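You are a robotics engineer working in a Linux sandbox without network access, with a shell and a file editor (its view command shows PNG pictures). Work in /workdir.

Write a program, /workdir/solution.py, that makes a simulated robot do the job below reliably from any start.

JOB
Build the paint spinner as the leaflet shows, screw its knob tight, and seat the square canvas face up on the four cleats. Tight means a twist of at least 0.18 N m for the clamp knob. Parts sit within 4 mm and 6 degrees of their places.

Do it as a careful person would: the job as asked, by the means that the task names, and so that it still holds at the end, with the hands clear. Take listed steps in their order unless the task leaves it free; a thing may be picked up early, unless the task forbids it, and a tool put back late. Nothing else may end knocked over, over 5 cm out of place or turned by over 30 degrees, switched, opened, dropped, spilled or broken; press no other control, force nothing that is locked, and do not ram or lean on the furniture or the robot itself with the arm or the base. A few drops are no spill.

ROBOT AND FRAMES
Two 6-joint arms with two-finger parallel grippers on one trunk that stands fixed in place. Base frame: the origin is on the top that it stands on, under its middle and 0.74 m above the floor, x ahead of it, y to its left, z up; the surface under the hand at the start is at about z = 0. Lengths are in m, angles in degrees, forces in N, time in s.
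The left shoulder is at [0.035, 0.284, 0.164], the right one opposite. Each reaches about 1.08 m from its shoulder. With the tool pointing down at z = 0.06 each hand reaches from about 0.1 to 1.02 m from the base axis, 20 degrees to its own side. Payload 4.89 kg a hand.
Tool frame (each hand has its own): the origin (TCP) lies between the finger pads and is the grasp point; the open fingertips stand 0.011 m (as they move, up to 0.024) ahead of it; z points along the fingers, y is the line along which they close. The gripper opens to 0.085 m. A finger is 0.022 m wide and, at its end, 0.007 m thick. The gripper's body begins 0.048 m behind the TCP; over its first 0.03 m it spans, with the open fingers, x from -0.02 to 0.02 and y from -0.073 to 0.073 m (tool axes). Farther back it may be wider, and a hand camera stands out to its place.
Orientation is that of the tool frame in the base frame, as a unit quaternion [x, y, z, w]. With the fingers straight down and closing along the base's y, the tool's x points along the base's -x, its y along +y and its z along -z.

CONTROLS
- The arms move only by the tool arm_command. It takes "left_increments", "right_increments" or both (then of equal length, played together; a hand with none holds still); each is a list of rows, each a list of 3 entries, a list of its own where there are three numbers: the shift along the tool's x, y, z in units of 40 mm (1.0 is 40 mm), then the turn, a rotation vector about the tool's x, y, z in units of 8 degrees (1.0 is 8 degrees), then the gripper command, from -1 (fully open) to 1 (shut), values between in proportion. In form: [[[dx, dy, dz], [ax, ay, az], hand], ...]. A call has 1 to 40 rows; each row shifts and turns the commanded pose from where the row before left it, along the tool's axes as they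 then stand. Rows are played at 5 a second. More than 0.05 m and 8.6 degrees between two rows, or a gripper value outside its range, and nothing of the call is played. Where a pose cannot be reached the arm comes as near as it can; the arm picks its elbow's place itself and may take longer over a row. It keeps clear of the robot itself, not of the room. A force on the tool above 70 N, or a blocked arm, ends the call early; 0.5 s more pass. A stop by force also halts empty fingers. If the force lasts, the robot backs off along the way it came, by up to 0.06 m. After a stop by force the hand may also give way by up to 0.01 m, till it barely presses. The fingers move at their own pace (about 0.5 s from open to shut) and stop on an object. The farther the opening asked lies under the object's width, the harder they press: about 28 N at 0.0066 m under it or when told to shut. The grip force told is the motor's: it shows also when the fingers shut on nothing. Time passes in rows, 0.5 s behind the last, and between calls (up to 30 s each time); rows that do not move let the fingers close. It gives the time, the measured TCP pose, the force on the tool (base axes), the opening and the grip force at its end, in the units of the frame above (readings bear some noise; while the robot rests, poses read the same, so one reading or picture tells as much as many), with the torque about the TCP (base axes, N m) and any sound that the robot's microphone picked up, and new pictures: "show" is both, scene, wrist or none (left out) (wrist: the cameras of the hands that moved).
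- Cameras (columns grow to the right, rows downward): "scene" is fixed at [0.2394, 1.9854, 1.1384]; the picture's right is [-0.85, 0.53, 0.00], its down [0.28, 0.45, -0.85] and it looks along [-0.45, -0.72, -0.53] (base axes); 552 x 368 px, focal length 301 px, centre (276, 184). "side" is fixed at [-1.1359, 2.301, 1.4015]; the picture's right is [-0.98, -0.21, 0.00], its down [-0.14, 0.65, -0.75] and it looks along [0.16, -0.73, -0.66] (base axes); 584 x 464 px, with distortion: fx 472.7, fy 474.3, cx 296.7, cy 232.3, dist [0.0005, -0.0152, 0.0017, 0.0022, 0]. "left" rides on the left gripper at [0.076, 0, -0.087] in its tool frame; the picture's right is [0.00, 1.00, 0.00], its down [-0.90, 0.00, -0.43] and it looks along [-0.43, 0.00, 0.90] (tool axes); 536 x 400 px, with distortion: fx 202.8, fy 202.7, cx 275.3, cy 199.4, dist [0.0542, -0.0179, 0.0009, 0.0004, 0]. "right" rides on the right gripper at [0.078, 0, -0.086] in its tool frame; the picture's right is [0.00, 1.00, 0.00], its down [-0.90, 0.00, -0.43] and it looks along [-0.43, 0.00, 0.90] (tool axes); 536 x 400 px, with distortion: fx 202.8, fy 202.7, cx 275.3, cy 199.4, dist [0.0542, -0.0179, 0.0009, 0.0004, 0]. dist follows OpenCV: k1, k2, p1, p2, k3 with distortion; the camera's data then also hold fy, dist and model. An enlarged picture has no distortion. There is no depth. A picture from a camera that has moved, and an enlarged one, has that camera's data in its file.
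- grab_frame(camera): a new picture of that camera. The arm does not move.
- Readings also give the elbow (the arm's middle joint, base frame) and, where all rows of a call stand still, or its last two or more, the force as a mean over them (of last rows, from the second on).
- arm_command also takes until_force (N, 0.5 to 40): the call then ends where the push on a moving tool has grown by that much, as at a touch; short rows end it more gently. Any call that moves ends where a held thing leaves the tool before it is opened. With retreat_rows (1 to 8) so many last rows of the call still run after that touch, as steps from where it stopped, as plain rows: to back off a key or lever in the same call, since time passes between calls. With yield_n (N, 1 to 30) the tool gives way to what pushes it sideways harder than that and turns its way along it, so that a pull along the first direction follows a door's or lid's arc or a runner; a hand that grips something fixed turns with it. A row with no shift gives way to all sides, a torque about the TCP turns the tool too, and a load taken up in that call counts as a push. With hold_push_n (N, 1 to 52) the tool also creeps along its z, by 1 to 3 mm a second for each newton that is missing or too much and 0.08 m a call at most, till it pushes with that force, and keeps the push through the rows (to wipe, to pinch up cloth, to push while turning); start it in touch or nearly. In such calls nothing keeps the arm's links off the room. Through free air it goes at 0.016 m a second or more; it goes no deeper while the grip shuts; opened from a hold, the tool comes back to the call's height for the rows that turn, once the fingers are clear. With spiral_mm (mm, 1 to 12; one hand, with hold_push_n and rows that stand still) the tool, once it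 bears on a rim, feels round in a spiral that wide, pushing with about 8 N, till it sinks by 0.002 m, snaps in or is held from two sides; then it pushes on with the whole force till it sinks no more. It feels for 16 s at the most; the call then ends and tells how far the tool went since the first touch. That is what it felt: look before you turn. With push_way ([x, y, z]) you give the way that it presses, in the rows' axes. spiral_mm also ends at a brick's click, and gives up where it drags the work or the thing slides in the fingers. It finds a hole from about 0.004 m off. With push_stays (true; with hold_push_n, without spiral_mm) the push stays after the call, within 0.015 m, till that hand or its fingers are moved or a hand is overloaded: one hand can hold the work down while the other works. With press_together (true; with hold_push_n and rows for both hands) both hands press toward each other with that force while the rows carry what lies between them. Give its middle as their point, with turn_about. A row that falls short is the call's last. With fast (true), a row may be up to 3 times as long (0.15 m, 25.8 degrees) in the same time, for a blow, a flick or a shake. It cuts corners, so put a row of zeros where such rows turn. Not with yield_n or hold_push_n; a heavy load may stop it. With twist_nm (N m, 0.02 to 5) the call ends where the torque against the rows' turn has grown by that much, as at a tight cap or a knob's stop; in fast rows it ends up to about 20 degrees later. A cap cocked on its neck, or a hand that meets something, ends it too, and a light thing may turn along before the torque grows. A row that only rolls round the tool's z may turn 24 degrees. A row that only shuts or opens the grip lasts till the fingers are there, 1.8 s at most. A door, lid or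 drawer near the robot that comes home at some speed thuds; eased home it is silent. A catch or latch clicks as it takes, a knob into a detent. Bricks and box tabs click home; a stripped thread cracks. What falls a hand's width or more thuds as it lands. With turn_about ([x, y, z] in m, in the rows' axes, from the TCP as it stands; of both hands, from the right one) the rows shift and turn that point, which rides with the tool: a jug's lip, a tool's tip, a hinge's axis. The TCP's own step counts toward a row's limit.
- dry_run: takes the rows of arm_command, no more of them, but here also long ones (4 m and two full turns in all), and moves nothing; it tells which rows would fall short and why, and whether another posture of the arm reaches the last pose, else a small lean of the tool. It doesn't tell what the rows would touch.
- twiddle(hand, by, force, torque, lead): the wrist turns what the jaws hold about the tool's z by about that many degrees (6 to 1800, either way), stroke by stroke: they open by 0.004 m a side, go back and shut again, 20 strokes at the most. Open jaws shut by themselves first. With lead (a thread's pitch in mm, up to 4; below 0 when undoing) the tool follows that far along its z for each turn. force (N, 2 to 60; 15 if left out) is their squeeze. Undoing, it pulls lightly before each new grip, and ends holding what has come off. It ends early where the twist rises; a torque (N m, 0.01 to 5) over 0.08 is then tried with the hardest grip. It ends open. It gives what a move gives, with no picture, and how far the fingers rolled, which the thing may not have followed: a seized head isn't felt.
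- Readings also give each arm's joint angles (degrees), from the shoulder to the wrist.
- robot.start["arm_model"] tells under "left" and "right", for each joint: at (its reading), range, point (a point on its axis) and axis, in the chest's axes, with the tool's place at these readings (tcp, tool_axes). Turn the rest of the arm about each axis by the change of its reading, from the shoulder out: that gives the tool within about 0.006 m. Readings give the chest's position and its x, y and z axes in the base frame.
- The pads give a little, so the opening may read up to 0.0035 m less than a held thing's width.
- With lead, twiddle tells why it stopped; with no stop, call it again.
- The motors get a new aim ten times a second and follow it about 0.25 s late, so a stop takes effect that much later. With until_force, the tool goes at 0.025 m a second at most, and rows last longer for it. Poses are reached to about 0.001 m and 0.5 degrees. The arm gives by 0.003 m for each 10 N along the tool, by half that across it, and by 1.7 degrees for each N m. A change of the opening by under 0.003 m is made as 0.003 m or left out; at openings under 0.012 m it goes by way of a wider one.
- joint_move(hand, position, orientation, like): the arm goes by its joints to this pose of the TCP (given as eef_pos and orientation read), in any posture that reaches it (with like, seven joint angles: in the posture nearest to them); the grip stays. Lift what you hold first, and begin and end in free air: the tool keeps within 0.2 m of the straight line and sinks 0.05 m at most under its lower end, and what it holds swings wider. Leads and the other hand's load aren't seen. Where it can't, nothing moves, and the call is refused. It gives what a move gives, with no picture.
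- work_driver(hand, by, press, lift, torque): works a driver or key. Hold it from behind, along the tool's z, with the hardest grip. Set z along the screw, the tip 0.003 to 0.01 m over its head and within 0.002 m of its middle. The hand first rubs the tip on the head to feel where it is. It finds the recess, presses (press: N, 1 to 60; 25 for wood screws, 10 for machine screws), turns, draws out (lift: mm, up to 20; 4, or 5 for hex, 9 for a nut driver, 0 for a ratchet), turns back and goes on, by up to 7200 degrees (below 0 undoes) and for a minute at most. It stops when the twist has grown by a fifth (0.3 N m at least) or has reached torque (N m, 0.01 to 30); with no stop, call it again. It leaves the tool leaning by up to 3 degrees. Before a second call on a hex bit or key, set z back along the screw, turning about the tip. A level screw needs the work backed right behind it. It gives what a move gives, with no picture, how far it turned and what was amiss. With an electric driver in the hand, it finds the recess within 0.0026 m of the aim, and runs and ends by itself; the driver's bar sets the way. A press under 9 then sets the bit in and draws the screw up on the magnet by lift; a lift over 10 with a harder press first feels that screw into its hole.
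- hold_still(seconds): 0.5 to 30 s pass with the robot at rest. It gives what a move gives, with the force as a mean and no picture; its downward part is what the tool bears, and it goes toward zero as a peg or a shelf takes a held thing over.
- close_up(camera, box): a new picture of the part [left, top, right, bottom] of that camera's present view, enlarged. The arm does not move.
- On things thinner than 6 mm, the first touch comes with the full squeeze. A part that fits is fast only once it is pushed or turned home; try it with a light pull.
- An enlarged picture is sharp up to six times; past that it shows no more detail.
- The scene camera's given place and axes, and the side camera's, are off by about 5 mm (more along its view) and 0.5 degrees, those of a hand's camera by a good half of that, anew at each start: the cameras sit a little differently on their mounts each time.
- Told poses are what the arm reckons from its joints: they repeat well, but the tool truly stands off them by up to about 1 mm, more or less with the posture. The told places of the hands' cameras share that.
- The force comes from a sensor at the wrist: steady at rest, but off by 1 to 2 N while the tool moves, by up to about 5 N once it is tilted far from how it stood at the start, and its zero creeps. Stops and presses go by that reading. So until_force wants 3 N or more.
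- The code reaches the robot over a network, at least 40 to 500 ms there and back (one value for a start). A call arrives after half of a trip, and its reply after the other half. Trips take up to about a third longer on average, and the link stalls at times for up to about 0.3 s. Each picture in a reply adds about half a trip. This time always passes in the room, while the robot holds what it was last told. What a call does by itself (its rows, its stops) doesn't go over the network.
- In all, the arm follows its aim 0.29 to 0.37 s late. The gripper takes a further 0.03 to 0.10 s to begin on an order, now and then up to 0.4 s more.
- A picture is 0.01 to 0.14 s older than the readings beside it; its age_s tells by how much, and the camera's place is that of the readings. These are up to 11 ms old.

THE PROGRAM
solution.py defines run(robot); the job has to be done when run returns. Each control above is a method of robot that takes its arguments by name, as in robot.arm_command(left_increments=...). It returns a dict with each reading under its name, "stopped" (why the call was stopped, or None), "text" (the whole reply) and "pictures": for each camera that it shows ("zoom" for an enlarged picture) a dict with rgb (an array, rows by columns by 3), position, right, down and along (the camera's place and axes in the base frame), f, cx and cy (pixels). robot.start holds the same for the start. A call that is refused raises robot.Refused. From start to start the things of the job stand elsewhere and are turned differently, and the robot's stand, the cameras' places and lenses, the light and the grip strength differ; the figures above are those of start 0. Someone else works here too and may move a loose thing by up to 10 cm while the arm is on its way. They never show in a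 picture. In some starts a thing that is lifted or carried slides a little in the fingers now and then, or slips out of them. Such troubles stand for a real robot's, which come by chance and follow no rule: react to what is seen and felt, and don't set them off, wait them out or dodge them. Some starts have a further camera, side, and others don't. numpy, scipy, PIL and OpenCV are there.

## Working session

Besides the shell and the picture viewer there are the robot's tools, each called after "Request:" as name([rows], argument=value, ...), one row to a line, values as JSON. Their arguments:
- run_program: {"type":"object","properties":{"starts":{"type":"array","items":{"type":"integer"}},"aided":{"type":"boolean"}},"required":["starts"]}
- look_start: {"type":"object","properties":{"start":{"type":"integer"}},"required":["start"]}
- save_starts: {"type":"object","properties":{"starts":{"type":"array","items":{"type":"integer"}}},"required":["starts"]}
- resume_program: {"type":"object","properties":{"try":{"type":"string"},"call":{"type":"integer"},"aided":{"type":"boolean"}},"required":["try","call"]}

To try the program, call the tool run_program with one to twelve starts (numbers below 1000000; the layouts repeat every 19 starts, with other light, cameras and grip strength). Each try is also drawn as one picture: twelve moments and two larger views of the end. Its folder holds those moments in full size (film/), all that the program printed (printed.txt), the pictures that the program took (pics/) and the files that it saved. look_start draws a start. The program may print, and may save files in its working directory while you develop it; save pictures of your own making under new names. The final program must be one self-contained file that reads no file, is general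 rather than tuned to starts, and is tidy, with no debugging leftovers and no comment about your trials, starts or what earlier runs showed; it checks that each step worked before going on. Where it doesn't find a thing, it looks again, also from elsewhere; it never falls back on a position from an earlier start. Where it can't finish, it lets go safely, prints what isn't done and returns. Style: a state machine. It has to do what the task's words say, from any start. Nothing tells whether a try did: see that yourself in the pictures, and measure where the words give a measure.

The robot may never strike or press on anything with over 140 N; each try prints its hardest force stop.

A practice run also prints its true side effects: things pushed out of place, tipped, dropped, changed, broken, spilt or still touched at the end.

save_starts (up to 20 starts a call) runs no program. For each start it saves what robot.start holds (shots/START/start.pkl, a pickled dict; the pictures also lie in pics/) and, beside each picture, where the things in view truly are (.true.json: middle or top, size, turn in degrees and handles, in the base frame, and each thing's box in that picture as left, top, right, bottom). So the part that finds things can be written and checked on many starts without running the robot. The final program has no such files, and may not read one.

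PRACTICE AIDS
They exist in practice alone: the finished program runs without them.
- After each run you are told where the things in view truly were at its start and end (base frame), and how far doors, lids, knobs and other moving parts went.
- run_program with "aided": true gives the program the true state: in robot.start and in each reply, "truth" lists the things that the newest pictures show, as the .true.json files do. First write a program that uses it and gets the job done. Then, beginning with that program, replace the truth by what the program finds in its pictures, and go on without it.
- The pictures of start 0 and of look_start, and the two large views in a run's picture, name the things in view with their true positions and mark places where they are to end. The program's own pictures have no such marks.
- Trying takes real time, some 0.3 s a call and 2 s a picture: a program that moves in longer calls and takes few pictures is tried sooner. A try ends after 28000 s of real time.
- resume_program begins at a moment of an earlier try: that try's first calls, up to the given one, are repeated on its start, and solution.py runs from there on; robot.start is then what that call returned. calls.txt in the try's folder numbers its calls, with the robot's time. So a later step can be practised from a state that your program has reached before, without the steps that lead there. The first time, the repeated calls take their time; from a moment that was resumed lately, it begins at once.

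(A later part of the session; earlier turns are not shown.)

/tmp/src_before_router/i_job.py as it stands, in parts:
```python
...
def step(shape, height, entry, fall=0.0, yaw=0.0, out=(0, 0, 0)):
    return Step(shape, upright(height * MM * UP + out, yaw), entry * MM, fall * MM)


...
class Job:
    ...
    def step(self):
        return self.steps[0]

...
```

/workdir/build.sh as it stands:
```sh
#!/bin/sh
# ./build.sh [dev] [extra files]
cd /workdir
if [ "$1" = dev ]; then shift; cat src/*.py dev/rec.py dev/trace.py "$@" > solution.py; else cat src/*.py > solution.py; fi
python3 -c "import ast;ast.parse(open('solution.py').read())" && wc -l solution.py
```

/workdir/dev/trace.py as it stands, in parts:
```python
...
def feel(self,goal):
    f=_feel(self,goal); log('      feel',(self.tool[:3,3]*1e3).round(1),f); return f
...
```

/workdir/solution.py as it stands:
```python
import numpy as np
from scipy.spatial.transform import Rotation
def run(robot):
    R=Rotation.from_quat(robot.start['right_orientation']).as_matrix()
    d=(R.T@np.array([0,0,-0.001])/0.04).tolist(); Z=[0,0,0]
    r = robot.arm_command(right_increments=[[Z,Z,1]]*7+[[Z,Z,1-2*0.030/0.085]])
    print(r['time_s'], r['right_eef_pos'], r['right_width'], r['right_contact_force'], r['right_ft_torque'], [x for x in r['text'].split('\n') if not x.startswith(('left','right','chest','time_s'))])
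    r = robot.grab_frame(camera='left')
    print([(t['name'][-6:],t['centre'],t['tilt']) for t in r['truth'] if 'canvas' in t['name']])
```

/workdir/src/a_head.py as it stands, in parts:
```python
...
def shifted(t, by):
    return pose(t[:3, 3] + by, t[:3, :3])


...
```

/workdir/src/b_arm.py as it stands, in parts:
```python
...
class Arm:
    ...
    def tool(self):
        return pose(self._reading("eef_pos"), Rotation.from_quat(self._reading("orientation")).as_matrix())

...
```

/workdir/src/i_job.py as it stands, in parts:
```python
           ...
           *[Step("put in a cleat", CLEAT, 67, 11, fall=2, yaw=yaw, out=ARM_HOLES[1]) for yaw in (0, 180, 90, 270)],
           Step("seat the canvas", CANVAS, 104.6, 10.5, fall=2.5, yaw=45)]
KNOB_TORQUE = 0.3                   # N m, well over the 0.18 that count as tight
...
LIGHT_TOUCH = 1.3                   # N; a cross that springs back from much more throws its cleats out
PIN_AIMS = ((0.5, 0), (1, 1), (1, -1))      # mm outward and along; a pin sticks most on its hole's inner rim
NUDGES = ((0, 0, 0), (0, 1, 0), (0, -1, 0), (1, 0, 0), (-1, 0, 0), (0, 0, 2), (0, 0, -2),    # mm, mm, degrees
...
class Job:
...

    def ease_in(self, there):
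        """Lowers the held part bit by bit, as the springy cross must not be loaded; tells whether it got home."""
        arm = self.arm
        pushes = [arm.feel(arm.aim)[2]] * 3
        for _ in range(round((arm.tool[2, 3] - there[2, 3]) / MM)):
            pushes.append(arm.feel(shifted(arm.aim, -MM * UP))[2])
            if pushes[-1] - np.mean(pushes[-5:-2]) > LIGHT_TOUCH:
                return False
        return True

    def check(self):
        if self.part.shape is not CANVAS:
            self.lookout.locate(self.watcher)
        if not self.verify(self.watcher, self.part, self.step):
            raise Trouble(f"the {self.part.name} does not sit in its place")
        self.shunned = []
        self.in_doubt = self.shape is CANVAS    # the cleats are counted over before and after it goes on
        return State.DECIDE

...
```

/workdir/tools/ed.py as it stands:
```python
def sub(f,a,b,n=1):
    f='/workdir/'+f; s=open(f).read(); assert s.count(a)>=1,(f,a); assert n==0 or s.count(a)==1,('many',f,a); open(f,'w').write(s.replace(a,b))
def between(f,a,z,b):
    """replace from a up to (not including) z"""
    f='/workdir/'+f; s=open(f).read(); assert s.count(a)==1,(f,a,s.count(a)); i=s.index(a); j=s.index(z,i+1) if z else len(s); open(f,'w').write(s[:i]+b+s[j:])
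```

```bash
cd /workdir && cat src/g_plan.py
```

```text
# ---------------------------------------------------------------------------------------- planning

FAR = 0.03                          # gaps wider than this need not be known
TRAVEL_FLOOR = 0.085                # the hands travel above every loose part
HAND_SPHERES = np.array([(0, side * y, z, r) for side in (-1, 1) for y, z, r in ((30, 0, 30), (38, -40, 38), (33, -80, 42))]
                        + [(82, 0, -98, 26), (50, 0, -118, 22), (-33, 0, -100, 36)]) * MM
PARKS = [np.array([swivel, lift, bend, lift + bend, 90.0, -15.0])
         for swivel in (-25, -50, -75, -105, 10, 45, 80) for lift, bend in ((-22, 80), (-36, 100), (-18, 50))]
SIDEWAYS_EXIT = 0.035               # how far the fingers draw back off the canvas before they rise
OVERLOOKS = ((0.22, 20), (0.28, 20), (0.28, 0), (0.3, 40))       # distance from the spinner, pitch
UNDERLOOKS = ((0.2, 52), (0.2, 64), (0.28, 52), (0.2, 42))       # from here the cleats show under the canvas


class Space:
    """A set of things to keep clear of."""

    def __init__(self, things):
        solids = [(solid, thing.pose) for thing in things for solid in thing.shape.solids]
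        self.planes = [solid.planes @ inverse(place) for solid, place in solids]
        self.low, self.high = (np.array([bound(apply(place, solid.corners), 0) for solid, place in solids]).reshape(-1, 3)
                               for bound in (np.min, np.max))

    def gap(self, points, radii=0.0):
        radii = np.broadcast_to(radii, len(points))
        gap, pad = FAR, FAR + radii.max()
        for k in np.flatnonzero(np.all((self.low < points.max(0) + pad) & (self.high > points.min(0) - pad), axis=1)):
            near = np.all((points > self.low[k] - pad) & (points < self.high[k] + pad), axis=1)
            if near.any():
                gap = min(gap, ((points[near] @ self.planes[k][:, :3].T + self.planes[k][:, 3]).max(1) - radii[near]).min())
        return gap


def sphere_gap(a, b):
    return (cdist(a[:, :3], b[:, :3]) - a[:, 3:] - b[:, 3]).min()


def hand_points(tool, opening):
    return apply(tool, np.vstack([fingers_at(tool, opening).shape.skin, WRIST.skin]))


class Posture:
    """An arm at certain joint angles, as spheres."""

    def __init__(self, arm, q):
        self.arm, self.q, self.tool = arm, q, arm.model.forward(q)
        self.branch = 1 if q[4] >= 0 else -1
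        self.inner, self.outer = arm.model.spheres(q)
        self.hand = np.c_[apply(self.tool, HAND_SPHERES[:, :3]), HAND_SPHERES[:, 3]]
        self.spheres = np.vstack([self.inner, self.outer, self.hand])

    @staticmethod
    def at(arm, tool, branch=1):
        """The posture for a pose of the tool, or None if there is none that steers well."""
        q = arm.model.solve(tool, branch)
        return Posture(arm, q) if q is not None and 11 < abs(q[4]) < 165 else None

    @staticmethod
    def of(arm):
        return Posture.at(arm, arm.aim, arm.branch) or Posture(arm, arm.joints)

    def shifted(self, by):
        return Posture.at(self.arm, shifted(self.tool, by), self.branch)

    def room(self, space):
        """How far the links keep clear of the space, and the arm of itself."""
        links = np.vstack([self.inner[10:], self.outer])
        return min(sphere_gap(np.vstack([self.outer[9:], self.hand]), self.inner[:21]) - 0.018,
                   sphere_gap(np.vstack([self.outer[-4:], self.hand]), self.outer[:9]),
                   space.gap(links[:, :3], links[:, 3]))

    def is_clear(self, space):
        return self.room(space) > 0.012

    def meets(self, other, margin=0.024):
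        return sphere_gap(self.spheres, other.spheres) < margin

    @property
    def eye(self):
        return apply(self.tool, self.arm.camera.mount[:3, 3])

    def sight(self, point, radius):
        """Spheres that fill the camera's view of so much around a point."""
        return np.c_[np.linspace(self.eye, point, 8), np.linspace(0, radius, 8)]

    def steps_to(self, other):
        return max(np.abs(other.q - self.q).max() / 6, norm(other.tool[:3, 3] - self.tool[:3, 3]) / 0.028)

    @property
    def strain(self):
        """How awkward it is: near a joint's limit, folded up, stretched out, singular or across."""
        bend, wrist, roll = self.q[2], abs(self.q[4]), abs(self.q[5])
        return (max(bend - 143, 0) / 10 + max(55 - bend, 0) / 25 + max(30 - wrist, wrist - 150, 0) / 8
                + max(roll - 140, 0) / 20 + roll / 600 + 3 * max(-self.arm.model.side * self.tool[1, 3] - 0.1, 0))


class Router:
    """Finds the way of an arm, with what it holds, from one pose in free air to another."""

    chance = np.random.default_rng(0)

    def __init__(self, scene, arm):
        self.arm = arm
        self.space = Space(scene.obstacles(arm.load))
        self.load = apply(arm.grip, arm.load.shape.skin) if arm.load else np.zeros((1, 3))

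    def body(self, tool):
        return np.vstack([hand_points(tool, self.arm.width), apply(tool, self.load)])

    def load_spheres(self, posture):
        return np.insert(apply(posture.tool, self.load[::7]), 3, 0.02, axis=1)

    def slacks(self, posture, other):
        """By how much each gap is wider than a travelling arm needs; the first two are to the robot."""
        yield sphere_gap(posture.spheres, other.spheres) - 0.021
        yield sphere_gap(self.load_spheres(posture), np.vstack([other.spheres, posture.inner, posture.outer[:16]]))
        yield posture.room(self.space) - 0.01
        body = self.body(posture.tool)
        yield body[:, 2].min() - TRAVEL_FLOOR
        yield self.space.gap(body) - 0.018

    def has_room(self, posture, other):
        return min(itertools.islice(self.slacks(posture, other), 2)) > 0.002

    def viewpoint(self, tool):
        """The posture for a place to look from, if there is room for it."""
        posture = Posture.at(self.arm, tool)
        return posture if posture and posture.is_clear(self.space) and self.space.gap(self.body(tool)) > 0.015 else None

    def stops(self, start, goal):
        """Postures by way of which the arm might go: over both ends, and scattered between them."""
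        for end, height in itertools.product((start, goal), (0.03, 0.06, 0.1, 0.15, 0.22)):
            yield end.shifted(height * UP)
            yield end.shifted(0.5 * height * UP + self.chance.normal(0, 0.05, 3))
            yield end.shifted(0.2 * height * UP + self.chance.normal(0, 0.03, 3))
        for spread in np.linspace(5, 40, 60):
            q = self.chance.normal(start.q + (goal.q - start.q) * self.chance.uniform(0, 1, 6), spread)
            q[3] = q[1] + q[2] + self.chance.normal(0, spread)
            yield Posture.at(self.arm, shifted(self.arm.model.forward(q), 0.06 * UP), np.sign(q[4]))

    def route(self, start, goal, other):
        """Postures that lead from start to goal past the other arm's posture, or None."""
        ends = [(end, np.fromiter(self.slacks(end, other), float) - MM) for end in (start, goal)]

        def allows(posture):
            """Close to an end the gaps may be as narrow as they are there."""
            least = np.min([slacks + 0.5 * max(np.abs(posture.hand - end.hand)[:, :2].max() - 0.015, 0)
                            for end, slacks in ends], axis=0).clip(max=0)
            return (self.arm.model.solve(posture.tool, posture.branch) is not None
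                    and all(slack > bound for slack, bound in zip(self.slacks(posture, other), least)))

        def leg(a, b):
            angles = np.linspace(a.q, b.q, int(a.steps_to(b)) + 2)
            if all(allows(Posture(self.arm, angles[k])) for k in sorted(range(1, len(angles) - 1), key=lambda k: k % 3)):
                return [Posture(self.arm, q) for q in angles]
            return None

        direct = leg(start, goal)
        if direct:
            return direct
        ahead = [goal] + [stop for stop in self.stops(start, goal) if stop and allows(stop)]
        ways, way, length = [], [start], 0.0
        while goal in ahead:
            ways += [(length + way[-1].steps_to(stop) + 2, stop, way) for stop in ahead]
            ways.sort(key=lambda option: -option[0] - option[1].steps_to(goal))
            onward = None
            while not onward:
                if not ways:
                    return None
                length, stop, way = ways.pop()
                onward = stop in ahead and leg(way[-1], stop)
            way = way + onward
            ahead.remove(stop)
        return way


class Hold(NamedTuple):
    """A way to hold a part, in millimetres in its frame."""
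    width: float
    height: float                   # of the point between the pads
    lowest: float                   # how low the fingertips may go
    pitches: tuple                  # how far the hand may lean from the part's axis
    cost: float = 0.0
    along: float = 0.0              # where along an arm
    depth: float = 10.0             # how far the fingertips go past the point at most


SHALLOW, STEEP = (0, 10, 20, 30, 40, 50), (0, 10, 20, 30, 40, 50, 60, 75, 90, 105, 120)
ARM_HOLDS = [Hold(22, 6, 1.8, SHALLOW[:3], cost, side * x) for side in (-1, 1) for x, cost in ((43, 0), (58, 1), (79, 3))]
HOLDS = {BEARING: [Hold(31, 5, 1.8, SHALLOW)], KNOB: [Hold(35, 10, 2.5, SHALLOW)],
         WASHER: [Hold(31, 2, -2, SHALLOW), Hold(31, 3, 1.2, SHALLOW, 2)],
         HUB: [Hold(58, 29, 17, STEEP), Hold(8, 53, 44, STEEP, 1.5)], LOWER_ARM: ARM_HOLDS, UPPER_ARM: ARM_HOLDS,
         CLEAT: [Hold(27, 36.3, 23, STEEP), Hold(27, 36.3, 23, STEEP, 0.8, depth=5), Hold(10, 43, 39.3, SHALLOW, 2.5)]}


class Grasp(NamedTuple):
    tool: np.ndarray                # in the part's frame
    width: float
    cost: float
    leeway: float = 0.003           # by how much the fingers may close otherwise than to the width


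def grasp_at(point, closing, fingers, depth, width, cost, aside=0.0):
    """The grasp that has this point between the pads, `depth` behind the fingertips."""
    axes = np.column_stack([np.cross(closing, fingers), closing, fingers])
    return Grasp(pose(point - axes @ (aside, 0, fingertip_reach(width) - depth), axes), width, cost)


def corner_offset(pitch):
    """Leaning fingers hold a low thing so far off their middle, toward their lowest corner."""
    return -np.sign(pitch) * np.interp(abs(pitch), (0, 20, 30, 40), (0, 5, 5.5, 8.5))


def grasps(part):
    """The grasps in which a part keeps its pose as the fingers close."""
    if part.shape is CANVAS:
        top = max((heading(a) for a in range(0, 360, 90)), key=lambda way: part.pose[2, :3] @ way)
        return [grasp_at(CANVAS.middle + 0.065 * top + along * np.cross(UP, top), side * UP,
                         turn((0, 0, lean)) @ -top, 0.009, 0.017, abs(lean) / 40 + 30 * abs(along))
                for lean in range(-45, 46, 15) for side in (-1, 1) for along in (0, -0.015, 0.015)]
    level = azimuth_of(np.cross(part.pose[2, :3], UP))
    azimuths = (-90, 90) if part.shape in ARMS else level + np.arange(0, 360, 15)
    found = []
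    for hold, azimuth in itertools.product(HOLDS[part.shape], azimuths):
        for pitch in sorted({side * pitch for pitch in hold.pitches for side in (-1, 1)}):
            room, lean = hold.height - hold.lowest, np.radians(abs(pitch))
            aside = corner_offset(pitch) * (room < 10)
            depth = min((room - (11 - abs(aside)) * np.sin(lean)) / max(np.cos(lean), 0.01), hold.depth)
            if depth > 0:
                found.append(grasp_at(np.array([hold.along, 0, hold.height]) * MM, heading(azimuth),
                                      turn(pitch * heading(azimuth)) @ -UP, depth * MM, hold.width * MM,
                                      hold.cost + abs(pitch) / (15 if room < 10 else 60), aside * MM))
    return found


def pinches(part):
    """Rough grasps from any side, close to the ground, good for moving a part out of a tight spot."""
    azimuths = yaw_of(part.pose) + np.arange(0, 360, 180 if part.shape in ARMS else 20)
    found = []
    for azimuth, pitch, roll in itertools.product(azimuths, range(-45, 46, 15), (0, -12, 12)):
        axes = turn(roll * heading(azimuth)) @ tool_down(azimuth, pitch)
        across = (part.corners - part.middle) @ axes[:, 1]
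        grasp = grasp_at(part.middle + axes[:, 1] * (across.max() + across.min()) / 2, axes[:, 1], axes[:, 2], 0,
                         np.ptp(across), abs(roll) / 6 + 50 * np.ptp(across), corner_offset(pitch) * MM)
        lowest = min(fingers_at(grasp.tool, grasp.width + spare).corners[:, 2].min() for spare in (-0.015, 0.009))
        tool = shifted(grasp.tool, UP * (part.corners[:, 2].min() + 0.002 - lowest))
        found.append(grasp._replace(tool=inverse(part.pose) @ tool, leeway=grasp.width - 0.007))
    return [grasp for grasp in found if grasp.width < 0.075]


def lean_of(tool):
    return angle_between(tool[:3, 2], -UP)


def lean_cost(tool):
    lean = lean_of(tool)
    return lean / 25 + (lean / 45) ** 2


class Reach(NamedTuple):
    """How a hand comes in to a pose: from `hover` straight to `there`, with its fingers so far apart."""
    cost: float
    there: Posture
    hover: Posture
    opening: float


class Planner:
    """Chooses the arm, the grasp and the postures with which to take a part to one of some goals."""

    def __init__(self, scene, part, shunned=()):
        self.scene, self.part, self.shunned = scene, part, shunned
        self.everything = Space(scene.obstacles(part))
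        self.fixed = Space([scene.room, scene.board] + [thing for thing in scene.seats if thing is not part])
        self.loose = Space([scene.mast, scene.leaflets] + scene.known(part, *scene.seats))
        self.screens = [scene.mast, scene.leaflets] + scene.known(part, *scene.seats)

    def reach(self, arm, tool, back, openings, branch=1):
        postures = [Posture.at(arm, shifted(tool, k * back), branch) for k in (0, 1)]
        if not all(posture and posture.is_clear(self.everything) for posture in postures):
            return None
        cost = max(p.strain for p in postures) + lean_cost(tool)
        cost += sum(3 for hand, old in self.shunned if hand is arm and norm(turn_vector((inverse(old) @ tool)[:3, :3])) < 25
                    and norm(old[:3, 3] - tool[:3, 3]) < 0.04)
        options = []
        for rank, opening in enumerate(openings):
            points = hand_points(tool, opening)
            gap = min(self.loose.gap(points + k * back) for k in (0, 0.3, 0.65, 1))
            if gap > 0.003 and min(self.fixed.gap(points + k * back) for k in (0, 0.5, 1)) > 0.001:
                options.append(Reach(cost + 0.7 * rank + 4 * max(1 - gap / 0.014, 0) ** 2, *postures, opening))
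                if gap > 0.009:
                    break
        if not options:
            return None
        above = postures[1].shifted(0.07 * UP) or postures[1]
        for rank, park in enumerate(self.scene.parks[arm.other]):
            gap = min(sphere_gap(posture.spheres, park.spheres) for posture in (above, *postures))
            if gap > 0.024:
                best = min(options, key=lambda option: option.cost)
                return best._replace(cost=best.cost + 0.5 * (rank > 0) + (gap < 0.034))
        return None

    def sees(self, reach, point):
        return not any(screen.hides([point], reach.hover.eye, 0.008)
                       for screen in self.screens if screen.distance([point])[0] > 0.009)

    def pick(self, arm, grasp):
        tool = self.part.pose @ grasp.tool
        if lean_of(tool) > 62 or not Posture.at(arm, tool) or self.fixed.gap(hand_points(tool, grasp.width)) < 0.3 * MM:
            return None
        tip = apply(tool, (0, 0, fingertip_reach(grasp.width)))
        rise = self.part.corners[:, 2].max() - tip[2] + 0.03
        openings = [min(grasp.width + spare, FULL_OPENING) for spare in (0.018, 0.009)]
        for way in [UP] + [-tool[:3, 2]] * (lean_of(tool) > 5):
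            reach = self.reach(arm, tool, way * rise / max(way[2], 0.7), openings)
            if reach and abs(way @ tool[:3, 1]) < 0.12:
                return reach._replace(cost=reach.cost + grasp.cost + 5 * (not self.sees(reach, self.part.middle)))
        return None

    def put(self, arm, grip, width, goals, rise, budget=np.inf):
        """The best way to bring the part, held at `grip`, down onto one of the goals."""
        tools = [goal @ inverse(grip) for goal in goals]
        level_canvas = self.part.shape is CANVAS and tilt_of(goals[0]) < 45
        branches = (1, -1) if level_canvas else (1,)
        options = [(self.skew_cost(goal, tool), Posture.at(arm, tool, branch))
                   for goal, tool in zip(goals, tools) for branch in branches if self.skew_cost(goal, tool) < budget]
        best = None
        for skew, posture in sorted((o for o in options if o[1]), key=lambda o: round(o[0] + o[1].strain, 1)):
            if skew + posture.strain + lean_cost(posture.tool) + 0.1 > budget:
                break
            reach = self.reach(arm, posture.tool, rise * UP, [width + 0.01], posture.branch)
            if reach and skew + reach.cost < budget and (not level_canvas or self.watch_posts(reach)):
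                budget = skew + reach.cost
                best = reach._replace(cost=budget)
        return best

    def viewpoints(self, stances):
        """Postures in which a hand's camera faces the spinner from these distances and pitches, the best first."""
        found = []
        for arm in self.scene.parks:
            router = Router(self.scene, arm)
            for (rank, (distance, pitch)), yaw in itertools.product(enumerate(stances), range(0, 360, 20)):
                posture = router.viewpoint(pose(self.scene.top, tool_down(yaw, pitch)) @ pose((-0.042, 0, -distance)))
                if posture:
                    found.append((0.5 * rank + posture.strain, posture))
        return [posture for _, posture in sorted(found, key=lambda option: option[0])]

    def overlooks(self):
        return self.viewpoints(OVERLOOKS)

    def beside(self, put):
        """Where the hand that has put the canvas down draws back to, before it rises."""
        tool = put.there.tool @ pose(-SIDEWAYS_EXIT * UP)
        return self.reach(put.there.arm, tool, 0.04 * UP, [put.opening], put.there.branch)

    def watch_posts(self, put):
        """Where the other hand can watch while this one puts the canvas down."""
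        away = self.beside(put)
        busy = away and np.vstack([posture.spheres for posture in (put.there, put.hover, away.there, away.hover)])
        return [post for post in self.overlooks if away and post.arm is not put.there.arm
                and sphere_gap(post.sight(self.scene.top, 0.07)[:-2], busy) > 0 and sphere_gap(post.spheres, busy) > 0.03]

    def skew_cost(self, goal, tool):
        """A cleat is aimed best with the fingers closing along the cross's arm, which swings aside but cannot slide."""
        askew = abs(wrap(azimuth_of(goal[:3, 3] - self.scene.spinner[:3, 3]) - azimuth_of(tool[:3, 1]), 180))
        return max(askew - 8, 0) / 15 if self.part.shape is CLEAT else 0.0

    def transfer(self, choice, goals, rise, budget):
        """The grasp of this choice and the two reaches that cost least, or None."""
        options = [(grasp.cost + lean_cost(self.part.pose @ grasp.tool) + lean_cost(goals[0] @ grasp.tool), grasp)
                   for grasp in choice if goals and lean_of(goals[0] @ grasp.tool) < 92]
        best = None
        for least, grasp in sorted(options, key=lambda option: option[0]):
            if least + 0.4 > budget:
                break
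            for arm in self.scene.parks:
                pick = self.pick(arm, grasp)
                put = pick and self.put(arm, inverse(grasp.tool), grasp.width, goals, rise, budget - pick.cost)
                if put:
                    best, budget = (grasp, pick, put), pick.cost + put.cost
        return best

    def stations(self):
        """Ways for one hand to come down over the knob while the other straddles an end of the cross, the best first."""
        spinner, options = self.scene.spinner, []
        over_knob = apply(spinner, (0, 0, 0.092 + fingertip_reach(0.035)))
        for arm in self.scene.parks:
            rolls = [pose(over_knob, tool_down(yaw)) for yaw in range(0, 360, 20)]
            workers = list(filter(None, (self.reach(arm, tool, 0.07 * UP, [0.05]) for tool in rolls)))
            swept = [worker.there.shifted(z * UP) for worker in workers for z in (-0.008, 0.03, 0.07)]
            for azimuth, pitch, lean in itertools.product(range(0, 360, 90), (35, 45, 60), range(-30, 31, 15)):
                end = spinner @ upright(0.107 * heading(azimuth) + 0.072 * UP, azimuth) @ pose(rotation=turn((lean, 0, 0)))
                tool = end @ pose(-0.005 * UP, tool_down(180, pitch)) @ pose(-0.023 * UP)
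                helper = workers and self.reach(arm.other, tool, -0.05 * tool[:3, 2], [0.045])
                if not helper:
                    continue
                gap = min(sphere_gap(helper.there.spheres, posture.spheres) for posture in swept if posture)
                free = [worker for worker in workers if not helper.hover.meets(worker.hover)]
                if gap > 0.005 and free:
                    worker = min(free, key=lambda worker: worker.cost)
                    options.append((worker.cost + helper.cost + abs(lean) / 15 + 2 * (gap < 0.02), worker, helper))
        return [option[1:] for option in sorted(options, key=lambda option: option[0])]
```

```bash
cd /workdir && PYTHONPATH=tools python3 - <<'E'
from ed import *
f='src/i_job.py'
sub(f,'CANVAS, 104.6, 10.5, fall=2.5, yaw=45)','CANVAS, 104.6, 10.5, yaw=45)')
between(f,'    def ease_in(self, there):','    def check(self):','''    def ease_in(self, there):
        """Lowers the held part bit by bit, as the springy cross must not be loaded; tells whether it got home."""
        arm, leeway = self.arm, 0.0 if self.step.fall else SEAT_LEEWAY
        pushes = [arm.feel(arm.aim)[2]] * 3
        for _ in range(round((arm.tool[2, 3] - there[2, 3] + leeway) / MM)):
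            pushes.append(arm.feel(shifted(arm.aim, -MM * UP))[2])
            if pushes[-1] - np.mean(pushes[-5:-2]) > LIGHT_TOUCH:
                return abs(arm.tool[2, 3] - there[2, 3]) < leeway
        return True

''')
sub(f,'PIN_AIMS = ','SEAT_LEEWAY = 4 * MM                # a touch so near the reckoned height is taken for the seat\nPIN_AIMS = ')
E
sed -n '/def ease_in/,/def tighten/p' src/i_job.py | head -16; ./build.sh dev; python3 -c "import ast;ast.parse(open('solution.py').read())"
```

```text
    def ease_in(self, there):
        """Lowers the held part bit by bit, as the springy cross must not be loaded; tells whether it got home."""
        arm, leeway = self.arm, 0.0 if self.step.fall else SEAT_LEEWAY
        pushes = [arm.feel(arm.aim)[2]] * 3
        for _ in range(round((arm.tool[2, 3] - there[2, 3] + leeway) / MM)):
            pushes.append(arm.feel(shifted(arm.aim, -MM * UP))[2])
            if pushes[-1] - np.mean(pushes[-5:-2]) > LIGHT_TOUCH:
                return abs(arm.tool[2, 3] - there[2, 3]) < leeway
        return True

    def check(self):
        if self.part.shape is not CANVAS:
            self.lookout.locate(self.watcher)
        if not self.verify(self.watcher, self.part, self.step):
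            raise Trouble(f"the {self.part.name} does not sit in its place")
        self.shunned = []
2312 solution.py
```

```bash
cd /workdir && export OMP_NUM_THREADS=1 OPENBLAS_NUM_THREADS=1 && (timeout 560 python3 dev/sim.py 0-9 > /tmp/s1.txt 2>&1 & timeout 560 python3 dev/sim.py 10-18 > /tmp/s2.txt 2>&1; wait); cut -c1-150 /tmp/s1.txt /tmp/s2.txt | tail -30
```

```text
0 ok t650 cpu17 ['detour cleat'] 
5 ok t636 cpu14 ['detour cleat'] 
9 ok t628 cpu16 ['detour bearing'] 
clean 7 of 10 time,cpu [619.2857  14.1429]
10 ok t598 cpu16 ['detour cleat'] 
14 ok t655 cpu26 ['canvas APPROACH: there is no free way to the spinner for both hands x2'] 
clean 7 of 9 time,cpu [614.5714  15.5714]
```

Request:
run_program(starts=[31,32,33,34,35,36,37,38,39,40,41,42], aided=true)

```text
start 31: the program ran to its end; ended at 891 s after 378 calls; force stops 0; side effects: none; picture: runs/054_start31/film.png
truly, at the start (base frame, m): spinner foot middle [0.382, 0.072, 0.037], turned -180.0 degrees; spinner hub middle [0.244, 0.365, 0.039], turned -49.0 degrees; lower arm middle [0.332, 0.303, 0.015], turned -95.0 degrees; upper arm middle [0.436, 0.329, 0.015], turned -92.0 degrees; canvas cleat middle [0.35, -0.12, 0.033], turned -122.0 degrees; canvas cleat middle [0.388, -0.266, 0.033], turned 158.0 degrees; canvas cleat middle [0.321, -0.374, 0.033], turned -148.0 degrees; canvas cleat middle [0.374, -0.322, 0.033], turned -172.0 degrees; square canvas middle [0.431, -0.263, 0.085], turned -89.0 degrees; spinner leaflet middle [0.629, -0.037, 0.133], turned -89.0 degrees; mailer leaflet middle [0.624, 0.485, 0.133], turned -90.0 degrees; spinner board middle [0.344, -0.014, 0.017], turned -89.0 degrees
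truly, at the end (base frame, m): spinner foot middle [0.382, 0.072, 0.037], turned -180.0 degrees; thrust bearing middle [0.382, 0.073, 0.038], turned -37.0 degrees; spinner hub middle [0.382, 0.072, 0.073], turned 42.0 degrees; lower arm middle [0.382, 0.071, 0.081], turned -48.0 degrees; upper arm middle [0.382, 0.072, 0.081], turned 43.0 degrees; canvas cleat middle [0.429, 0.02, 0.1], turned -168.0 degrees; canvas cleat middle [0.433, 0.119, 0.1], turned 110.0 degrees; square canvas middle [0.382, 0.072, 0.122], turned 177.0 degrees
The spinner is built, its knob is tight and the canvas is seated.

start 32: the program ran to its end; ended at 1767 s after 947 calls; force stops 0; side effects: none; picture: runs/054_start32/film.png
truly, at the start (base frame, m): spinner foot middle [0.37, 0.095, 0.037], turned 82.0 degrees; spinner hub middle [0.111, 0.154, 0.03], turned -112.0 degrees; lower arm middle [0.345, 0.33, 0.015], turned -90.0 degrees; upper arm middle [0.405, 0.33, 0.015], turned -90.0 degrees; canvas cleat middle [0.486, -0.275, 0.033], turned 173.0 degrees; square canvas middle [0.44, -0.185, 0.085], turned -90.0 degrees; mailer leaflet middle [0.624, 0.585, 0.133], turned -90.0 degrees; spinner leaflet middle [0.635, 0.05, 0.133], turned -89.0 degrees
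truly, at the end (base frame, m): spinner foot middle [0.37, 0.095, 0.037], turned 82.0 degrees; thrust bearing middle [0.371, 0.095, 0.038], turned -70.0 degrees; spinner hub middle [0.37, 0.095, 0.073], turned -54.0 degrees; lower arm middle [0.37, 0.095, 0.081], turned -53.0 degrees; upper arm middle [0.37, 0.095, 0.081], turned 37.0 degrees; brass washer middle [0.369, 0.095, 0.089], turned -142.0 degrees; canvas cleat middle [0.411, 0.039, 0.1], turned 152.0 degrees; canvas cleat middle [0.328, 0.151, 0.1], turned 163.0 degrees; canvas cleat middle [0.425, 0.136, 0.1], turned -75.0 degrees; canvas cleat middle [0.314, 0.052, 0.1], turned 99.0 degrees; square canvas middle [0.306, -0.179, 0.03], turned -96.0 degrees; clamp knob middle [0.37, 0.095, 0.099], turned 30.0 degrees
CARRY: the canvas slipped out of the fingers
SURVEY: the canvas was not found
SURVEY: the canvas was not found
SURVEY: the canvas was not found
SURVEY: the canvas was not found
SURVEY: the canvas was not found
SURVEY: the canvas was not found
SURVEY: the canvas was not found
SURVEY: the canvas was not found
SURVEY: the canvas was not found
SURVEY: the canvas was not found
SURVEY: the canvas was not found
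SURVEY: the canvas was not found
Not done: seat the canvas

start 33: the program ran to its end; ended at 937 s after 427 calls; force stops 0; side effects: none; picture: runs/054_start33/film.png
truly, at the start (base frame, m): spinner foot middle [0.331, -0.058, 0.037], turned 144.0 degrees; spinner hub middle [0.209, 0.27, 0.039], turned -144.0 degrees; lower arm middle [0.34, 0.265, 0.015], turned -81.0 degrees; upper arm middle [0.483, 0.248, 0.015], turned -94.0 degrees; canvas cleat middle [0.476, 0.074, 0.033], turned -109.0 degrees; canvas cleat middle [0.478, -0.295, 0.033], turned -16.0 degrees; square canvas middle [0.44, -0.285, 0.085], turned -90.0 degrees; spinner leaflet middle [0.634, -0.029, 0.133], turned -90.0 degrees; mailer leaflet middle [0.624, 0.485, 0.133], turned -90.0 degrees; spinner board middle [0.355, -0.035, 0.017], turned -90.0 degrees
truly, at the end (base frame, m): spinner foot middle [0.331, -0.058, 0.037], turned 144.0 degrees; thrust bearing middle [0.331, -0.058, 0.038], turned -5.0 degrees; spinner hub middle [0.331, -0.058, 0.073], turned -178.0 degrees; lower arm middle [0.331, -0.058, 0.081], turned 3.0 degrees; upper arm middle [0.331, -0.058, 0.081], turned -87.0 degrees; canvas cleat middle [0.4, -0.055, 0.1], turned -37.0 degrees; canvas cleat middle [0.335, -0.127, 0.1], turned -67.0 degrees; canvas cleat middle [0.327, 0.011, 0.1], turned -11.0 degrees; square canvas middle [0.332, -0.058, 0.122], turned 48.0 degrees
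APPROACH: the lower arm is not where it was
APPROACH: the lower arm is not where it was
APPROACH: the lower arm is not where it was
APPROACH: the lower arm is not where it was
APPROACH: the lower arm is not where it was
The spinner is built, its knob is tight and the canvas is seated.

start 34: the program ran to its end; ended at 1129 s after 469 calls; force stops 0; side effects: none; picture: runs/054_start34/film.png
truly, at the start (base frame, m): spinner foot middle [0.303, 0.042, 0.037], turned -73.0 degrees; thrust bearing middle [0.162, 0.064, 0.014], turned 104.0 degrees; spinner hub middle [0.228, 0.419, 0.039], turned -85.0 degrees; lower arm middle [0.295, 0.33, 0.015], turned -90.0 degrees; upper arm middle [0.337, 0.319, 0.015], turned -88.0 degrees; brass washer middle [0.195, -0.115, 0.019], turned -90.0 degrees; canvas cleat middle [0.436, 0.026, 0.033], turned 60.0 degrees; canvas cleat middle [0.343, -0.291, 0.033], turned 179.0 degrees; canvas cleat middle [0.273, -0.353, 0.024], turned 59.0 degrees; canvas cleat middle [0.329, -0.208, 0.033], turned -169.0 degrees; square canvas middle [0.39, -0.185, 0.085], turned -90.0 degrees; clamp knob middle [0.052, -0.082, 0.008], turned 177.0 degrees; spinner leaflet middle [0.58, 0.065, 0.133], turned -90.0 degrees; mailer leaflet middle [0.574, 0.585, 0.133], turned -90.0 degrees; spinner board middle [0.305, 0.065, 0.017], turned -90.0 degrees
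truly, at the end (base frame, m): spinner foot middle [0.303, 0.042, 0.037], turned -73.0 degrees; thrust bearing middle [0.303, 0.042, 0.038], turned 95.0 degrees; spinner hub middle [0.303, 0.042, 0.073], turned -52.0 degrees; lower arm middle [0.303, 0.042, 0.081], turned -52.0 degrees; upper arm middle [0.303, 0.042, 0.081], turned -141.0 degrees; brass washer middle [0.303, 0.042, 0.089], turned -155.0 degrees; canvas cleat middle [0.345, -0.012, 0.1], turned 179.0 degrees; canvas cleat middle [0.248, -0.001, 0.1], turned 138.0 degrees; square canvas middle [0.303, 0.042, 0.122], turned 173.0 degrees; clamp knob middle [0.303, 0.042, 0.099], turned 76.0 degrees
INSERT: the spinner is not where it was
INSERT: the spinner is not where it was
INSERT: the spinner is not where it was
The spinner is built, its knob is tight and the canvas is seated.

start 35: the program ran to its end; ended at 2268 s after 1131 calls; force stops 0; side effects: sp cleat0 on the floor; picture: runs/054_start35/film.png
truly, at the start (base frame, m): spinner foot middle [0.325, -0.009, 0.037], turned 101.0 degrees; spinner hub middle [0.213, 0.374, 0.039], turned -114.0 degrees; lower arm middle [0.345, 0.28, 0.015], turned -90.0 degrees; upper arm middle [0.439, 0.299, 0.015], turned -63.0 degrees; brass washer middle [0.245, -0.165, 0.019], turned -90.0 degrees; canvas cleat middle [0.402, -0.204, 0.033], turned 96.0 degrees; canvas cleat middle [0.481, -0.295, 0.033], turned 21.0 degrees; canvas cleat middle [0.388, -0.308, 0.033], turned -63.0 degrees; square canvas middle [0.44, -0.235, 0.085], turned -90.0 degrees; clamp knob middle [0.083, -0.09, 0.008], turned -152.0 degrees; spinner leaflet middle [0.637, 0.017, 0.133], turned -90.0 degrees; spinner board middle [0.355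, 0.015, 0.017], turned -90.0 degrees
truly, at the end (base frame, m): spinner foot middle [0.325, -0.009, 0.037], turned 101.0 degrees; spinner hub middle [0.325, -0.008, 0.073], turned -95.0 degrees; lower arm middle [0.325, -0.009, 0.081], turned -5.0 degrees; upper arm middle [0.325, -0.009, 0.081], turned -94.0 degrees; brass washer middle [0.325, -0.009, 0.089], turned -67.0 degrees; canvas cleat middle [-0.437, 0.493, -0.728], turned -62.0 degrees; canvas cleat middle [0.329, 0.06, 0.1], turned -103.0 degrees; canvas cleat middle [0.527, 0.208, 0.017], turned -8.0 degrees; canvas cleat middle [0.321, -0.078, 0.1], turned 36.0 degrees; square canvas middle [0.44, -0.235, 0.085], turned -90.0 degrees; clamp knob middle [0.325, -0.008, 0.099], turned 71.0 degrees
APPROACH: the lower arm is not where it was
APPROACH: the lower arm is not where it was
CHECK: the spinner has moved or turned
INSERT: the cleat has turned in the fingers
SURVEY: the cleat was not found
SURVEY: the cleat was not found
SURVEY: the cleat was not found
SURVEY: the cleat was not found
SURVEY: the cleat was not found
SURVEY: the cleat was not found
SURVEY: the cleat was not found
SURVEY: the cleat was not found
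SURVEY: the cleat was not found
SURVEY: the cleat was not found
SURVEY: the cleat was not found
SURVEY: the cleat was not found
SURVEY: the cleat was not found
Not done: put in a cleat; put in a cleat; seat the canvas

start 36: the program ran to its end; ended at 1242 s after 521 calls; force stops 0; side effects: none; picture: runs/054_start36/film.png
truly, at the start (base frame, m): spinner foot middle [0.438, -0.061, 0.037], turned -91.0 degrees; spinner hub middle [0.15, 0.237, 0.027], turned -125.0 degrees; lower arm middle [0.345, 0.23, 0.015], turned -90.0 degrees; upper arm middle [0.448, 0.257, 0.015], turned -99.0 degrees; canvas cleat middle [0.378, 0.075, 0.033], turned -31.0 degrees; canvas cleat middle [0.492, -0.357, 0.033], turned -172.0 degrees; canvas cleat middle [0.497, -0.267, 0.033], turned 95.0 degrees; square canvas middle [0.44, -0.285, 0.085], turned -90.0 degrees; spinner leaflet middle [0.637, -0.071, 0.133], turned -91.0 degrees; spinner board middle [0.355, -0.035, 0.017], turned -90.0 degrees; mailer leaflet middle [0.624, 0.485, 0.133], turned -90.0 degrees
truly, at the end (base frame, m): spinner foot middle [0.438, -0.061, 0.037], turned -91.0 degrees; thrust bearing middle [0.438, -0.061, 0.038], turned 116.0 degrees; spinner hub middle [0.438, -0.061, 0.073], turned -130.0 degrees; lower arm middle [0.438, -0.061, 0.081], turned -39.0 degrees; upper arm middle [0.438, -0.061, 0.081], turned 49.0 degrees; canvas cleat middle [0.384, -0.017, 0.1], turned -143.0 degrees; canvas cleat middle [0.491, -0.105, 0.1], turned 99.0 degrees; canvas cleat middle [0.393, -0.113, 0.1], turned -169.0 degrees; square canvas middle [0.438, -0.061, 0.122], turned 96.0 degrees
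CARRY: the bearing slipped out of the fingers
APPROACH: the hub lies otherwise than it seemed to
GRASP: the upper arm slipped out of the fingers
CARRY: the cleat slipped out of the fingers
The spinner is built, its knob is tight and the canvas is seated.

start 37: the program ran to its end; ended at 912 s after 409 calls; force stops 0; side effects: none; picture: runs/054_start37/film.png
truly, at the start (base frame, m): spinner foot middle [0.321, -0.091, 0.037], turned 13.0 degrees; thrust bearing middle [0.135, 0.046, 0.005], turned 169.0 degrees; spinner hub middle [0.26, 0.135, 0.039], turned -27.0 degrees; lower arm middle [0.32, 0.297, 0.015], turned -126.0 degrees; upper arm middle [0.449, 0.286, 0.015], turned 101.0 degrees; brass washer middle [0.245, -0.215, 0.019], turned -90.0 degrees; canvas cleat middle [0.482, -0.088, 0.033], turned -36.0 degrees; canvas cleat middle [0.432, -0.394, 0.033], turned -89.0 degrees; canvas cleat middle [0.485, -0.349, 0.033], turned 27.0 degrees; canvas cleat middle [0.385, -0.421, 0.033], turned -61.0 degrees; square canvas middle [0.44, -0.285, 0.085], turned -90.0 degrees; clamp knob middle [0.098, -0.104, 0.008], turned -114.0 degrees; spinner leaflet middle [0.63, -0.035, 0.133], turned -90.0 degrees; spinner board middle [0.355, -0.035, 0.017], turned -90.0 degrees
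truly, at the end (base frame, m): spinner foot middle [0.321, -0.091, 0.037], turned 13.0 degrees; thrust bearing middle [0.322, -0.091, 0.038], turned 171.0 degrees; spinner hub middle [0.321, -0.091, 0.073], turned -155.0 degrees; lower arm middle [0.321, -0.091, 0.081], turned -66.0 degrees; upper arm middle [0.321, -0.091, 0.081], turned -155.0 degrees; canvas cleat middle [0.383, -0.061, 0.1], turned 62.0 degrees; canvas cleat middle [0.293, -0.028, 0.1], turned 46.0 degrees; canvas cleat middle [0.349, -0.153, 0.1], turned -37.0 degrees; square canvas middle [0.321, -0.091, 0.122], turned -20.0 degrees
APPROACH: the knob is not where it was
The spinner is built, its knob is tight and the canvas is seated.

start 38: the program ran to its end; ended at 945 s after 412 calls; force stops 0; side effects: none; picture: runs/054_start38/film.png
truly, at the start (base frame, m): spinner foot middle [0.404, -0.049, 0.037], turned 136.0 degrees; spinner hub middle [0.239, 0.3, 0.039], turned 38.0 degrees; lower arm middle [0.484, 0.207, 0.015], turned -96.0 degrees; upper arm middle [0.405, 0.23, 0.015], turned -90.0 degrees; canvas cleat middle [0.491, -0.198, 0.033], turned 113.0 degrees; square canvas middle [0.44, -0.285, 0.085], turned -90.0 degrees; spinner leaflet middle [0.63, -0.035, 0.133], turned -90.0 degrees; spinner board middle [0.355, -0.035, 0.017], turned -90.0 degrees; mailer leaflet middle [0.624, 0.485, 0.133], turned -90.0 degrees
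truly, at the end (base frame, m): spinner foot middle [0.404, -0.049, 0.037], turned 136.0 degrees; thrust bearing middle [0.404, -0.049, 0.038], turned 25.0 degrees; spinner hub middle [0.404, -0.049, 0.073], turned -28.0 degrees; lower arm middle [0.404, -0.049, 0.081], turned -27.0 degrees; upper arm middle [0.404, -0.049, 0.081], turned -119.0 degrees; canvas cleat middle [0.343, -0.017, 0.1], turned -157.0 degrees; canvas cleat middle [0.465, -0.081, 0.1], turned -144.0 degrees; square canvas middle [0.404, -0.05, 0.122], turned 16.0 degrees
APPROACH: the hub is not where it was
The spinner is built, its knob is tight and the canvas is seated.

start 39: the program ran to its end; ended at 872 s after 371 calls; force stops 0; side effects: none; picture: runs/054_start39/film.png
truly, at the start (base frame, m): spinner foot middle [0.379, -0.049, 0.037], turned 92.0 degrees; spinner hub middle [0.207, -0.002, 0.039], turned -85.0 degrees; lower arm middle [0.344, 0.205, 0.015], turned 91.0 degrees; upper arm middle [0.429, 0.235, 0.015], turned -105.0 degrees; canvas cleat middle [0.401, -0.191, 0.033], turned 167.0 degrees; canvas cleat middle [0.457, -0.387, 0.033], turned 89.0 degrees; canvas cleat middle [0.403, -0.261, 0.033], turned 82.0 degrees; square canvas middle [0.44, -0.285, 0.085], turned -90.0 degrees; spinner leaflet middle [0.633, -0.065, 0.133], turned -90.0 degrees; spinner board middle [0.355, -0.035, 0.017], turned -90.0 degrees
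truly, at the end (base frame, m): spinner foot middle [0.379, -0.049, 0.037], turned 92.0 degrees; thrust bearing middle [0.379, -0.049, 0.038], turned 74.0 degrees; spinner hub middle [0.379, -0.049, 0.073], turned 54.0 degrees; lower arm middle [0.379, -0.049, 0.081], turned 144.0 degrees; upper arm middle [0.379, -0.049, 0.081], turned -125.0 degrees; canvas cleat middle [0.435, -0.09, 0.1], turned -121.0 degrees; canvas cleat middle [0.419, 0.007, 0.1], turned -52.0 degrees; canvas cleat middle [0.339, -0.106, 0.1], turned 46.0 degrees; square canvas middle [0.38, -0.05, 0.122], turned 100.0 degrees
The spinner is built, its knob is tight and the canvas is seated.

start 40: the program ran to its end; ended at 912 s after 379 calls; force stops 0; side effects: none; picture: runs/054_start40/film.png
truly, at the start (base frame, m): spinner foot middle [0.37, 0.057, 0.037], turned 77.0 degrees; thrust bearing middle [0.301, 0.206, 0.014], turned -159.0 degrees; spinner hub middle [0.2, 0.135, 0.039], turned -60.0 degrees; lower arm middle [0.321, 0.392, 0.015], turned -89.0 degrees; upper arm middle [0.417, 0.415, 0.015], turned -72.0 degrees; brass washer middle [0.245, -0.115, 0.019], turned -90.0 degrees; canvas cleat middle [0.325, -0.105, 0.034], turned -90.0 degrees; canvas cleat middle [0.5, -0.167, 0.033], turned 87.0 degrees; canvas cleat middle [0.424, -0.307, 0.033], turned -85.0 degrees; canvas cleat middle [0.399, -0.229, 0.033], turned 13.0 degrees; square canvas middle [0.44, -0.185, 0.085], turned -90.0 degrees; clamp knob middle [0.178, -0.237, 0.01], turned 49.0 degrees; mailer leaflet middle [0.624, 0.585, 0.133], turned -90.0 degrees; spinner leaflet middle [0.63, 0.065, 0.133], turned -90.0 degrees
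truly, at the end (base frame, m): spinner foot middle [0.37, 0.057, 0.037], turned 77.0 degrees; thrust bearing middle [0.37, 0.056, 0.038], turned -147.0 degrees; spinner hub middle [0.37, 0.057, 0.073], turned -53.0 degrees; lower arm middle [0.37, 0.056, 0.081], turned -52.0 degrees; upper arm middle [0.369, 0.056, 0.081], turned 38.0 degrees; canvas cleat middle [0.327, 0.111, 0.1], turned -101.0 degrees; canvas cleat middle [0.424, 0.099, 0.1], turned -45.0 degrees; square canvas middle [0.369, 0.056, 0.122], turned 173.0 degrees
The spinner is built, its knob is tight and the canvas is seated.

start 41: the program ran to its end; ended at 1023 s after 445 calls; force stops 0; side effects: none; picture: runs/054_start41/film.png
truly, at the start (base frame, m): spinner foot middle [0.358, 0.081, 0.037], turned 131.0 degrees; thrust bearing middle [0.195, -0.092, 0.014], turned -30.0 degrees; spinner hub middle [0.172, 0.28, 0.039], turned 143.0 degrees; lower arm middle [0.275, 0.314, 0.015], turned -85.0 degrees; upper arm middle [0.419, 0.318, 0.015], turned 93.0 degrees; canvas cleat middle [0.41, -0.118, 0.033], turned -117.0 degrees; canvas cleat middle [0.329, -0.259, 0.033], turned 117.0 degrees; canvas cleat middle [0.434, -0.222, 0.033], turned 54.0 degrees; square canvas middle [0.39, -0.235, 0.085], turned -90.0 degrees; spinner leaflet middle [0.585, -0.007, 0.133], turned -91.0 degrees; mailer leaflet middle [0.574, 0.535, 0.133], turned -90.0 degrees; spinner board middle [0.305, 0.015, 0.017], turned -90.0 degrees
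truly, at the end (base frame, m): spinner foot middle [0.358, 0.081, 0.037], turned 131.0 degrees; thrust bearing middle [0.358, 0.082, 0.038], turned -114.0 degrees; spinner hub middle [0.358, 0.082, 0.073], turned -126.0 degrees; lower arm middle [0.358, 0.081, 0.081], turned -36.0 degrees; upper arm middle [0.358, 0.081, 0.081], turned -125.0 degrees; canvas cleat middle [0.398, 0.138, 0.1], turned -86.0 degrees; canvas cleat middle [0.317, 0.025, 0.1], turned 111.0 degrees; canvas cleat middle [0.302, 0.122, 0.1], turned -43.0 degrees; square canvas middle [0.358, 0.082, 0.122], turned -171.0 degrees
APPROACH: the lower arm is not where it was
APPROACH: the lower arm is not where it was
APPROACH: the lower arm is not where it was
GRASP: the upper arm slipped out of the fingers
The spinner is built, its knob is tight and the canvas is seated.

start 42: the program ran to its end; ended at 985 s after 405 calls; force stops 0; side effects: none; picture: runs/054_start42/film.png
truly, at the start (base frame, m): spinner foot middle [0.32, 0.065, 0.037], turned -90.0 degrees; spinner hub middle [0.204, 0.37, 0.039], turned -35.0 degrees; lower arm middle [0.346, 0.432, 0.015], turned 75.0 degrees; upper arm middle [0.445, 0.376, 0.015], turned -86.0 degrees; canvas cleat middle [0.461, 0.167, 0.033], turned -105.0 degrees; canvas cleat middle [0.402, -0.254, 0.033], turned 4.0 degrees; canvas cleat middle [0.494, -0.184, 0.033], turned -19.0 degrees; canvas cleat middle [0.375, -0.308, 0.033], turned 175.0 degrees; square canvas middle [0.44, -0.185, 0.085], turned -90.0 degrees; mailer leaflet middle [0.624, 0.585, 0.133], turned -90.0 degrees; spinner leaflet middle [0.63, 0.065, 0.133], turned -90.0 degrees; spinner board middle [0.355, 0.065, 0.017], turned -90.0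 degrees
truly, at the end (base frame, m): spinner foot middle [0.32, 0.065, 0.037], turned -90.0 degrees; thrust bearing middle [0.32, 0.065, 0.038], turned 43.0 degrees; spinner hub middle [0.319, 0.065, 0.073], turned 149.0 degrees; lower arm middle [0.319, 0.065, 0.081], turned -30.0 degrees; upper arm middle [0.319, 0.065, 0.081], turned -119.0 degrees; canvas cleat middle [0.285, 0.005, 0.1], turned -15.0 degrees; canvas cleat middle [0.353, 0.125, 0.1], turned -26.0 degrees; square canvas middle [0.318, 0.066, 0.122], turned -165.0 degrees
APPROACH: the washer is not where it was
The spinner is built, its knob is tight and the canvas is seated.
```

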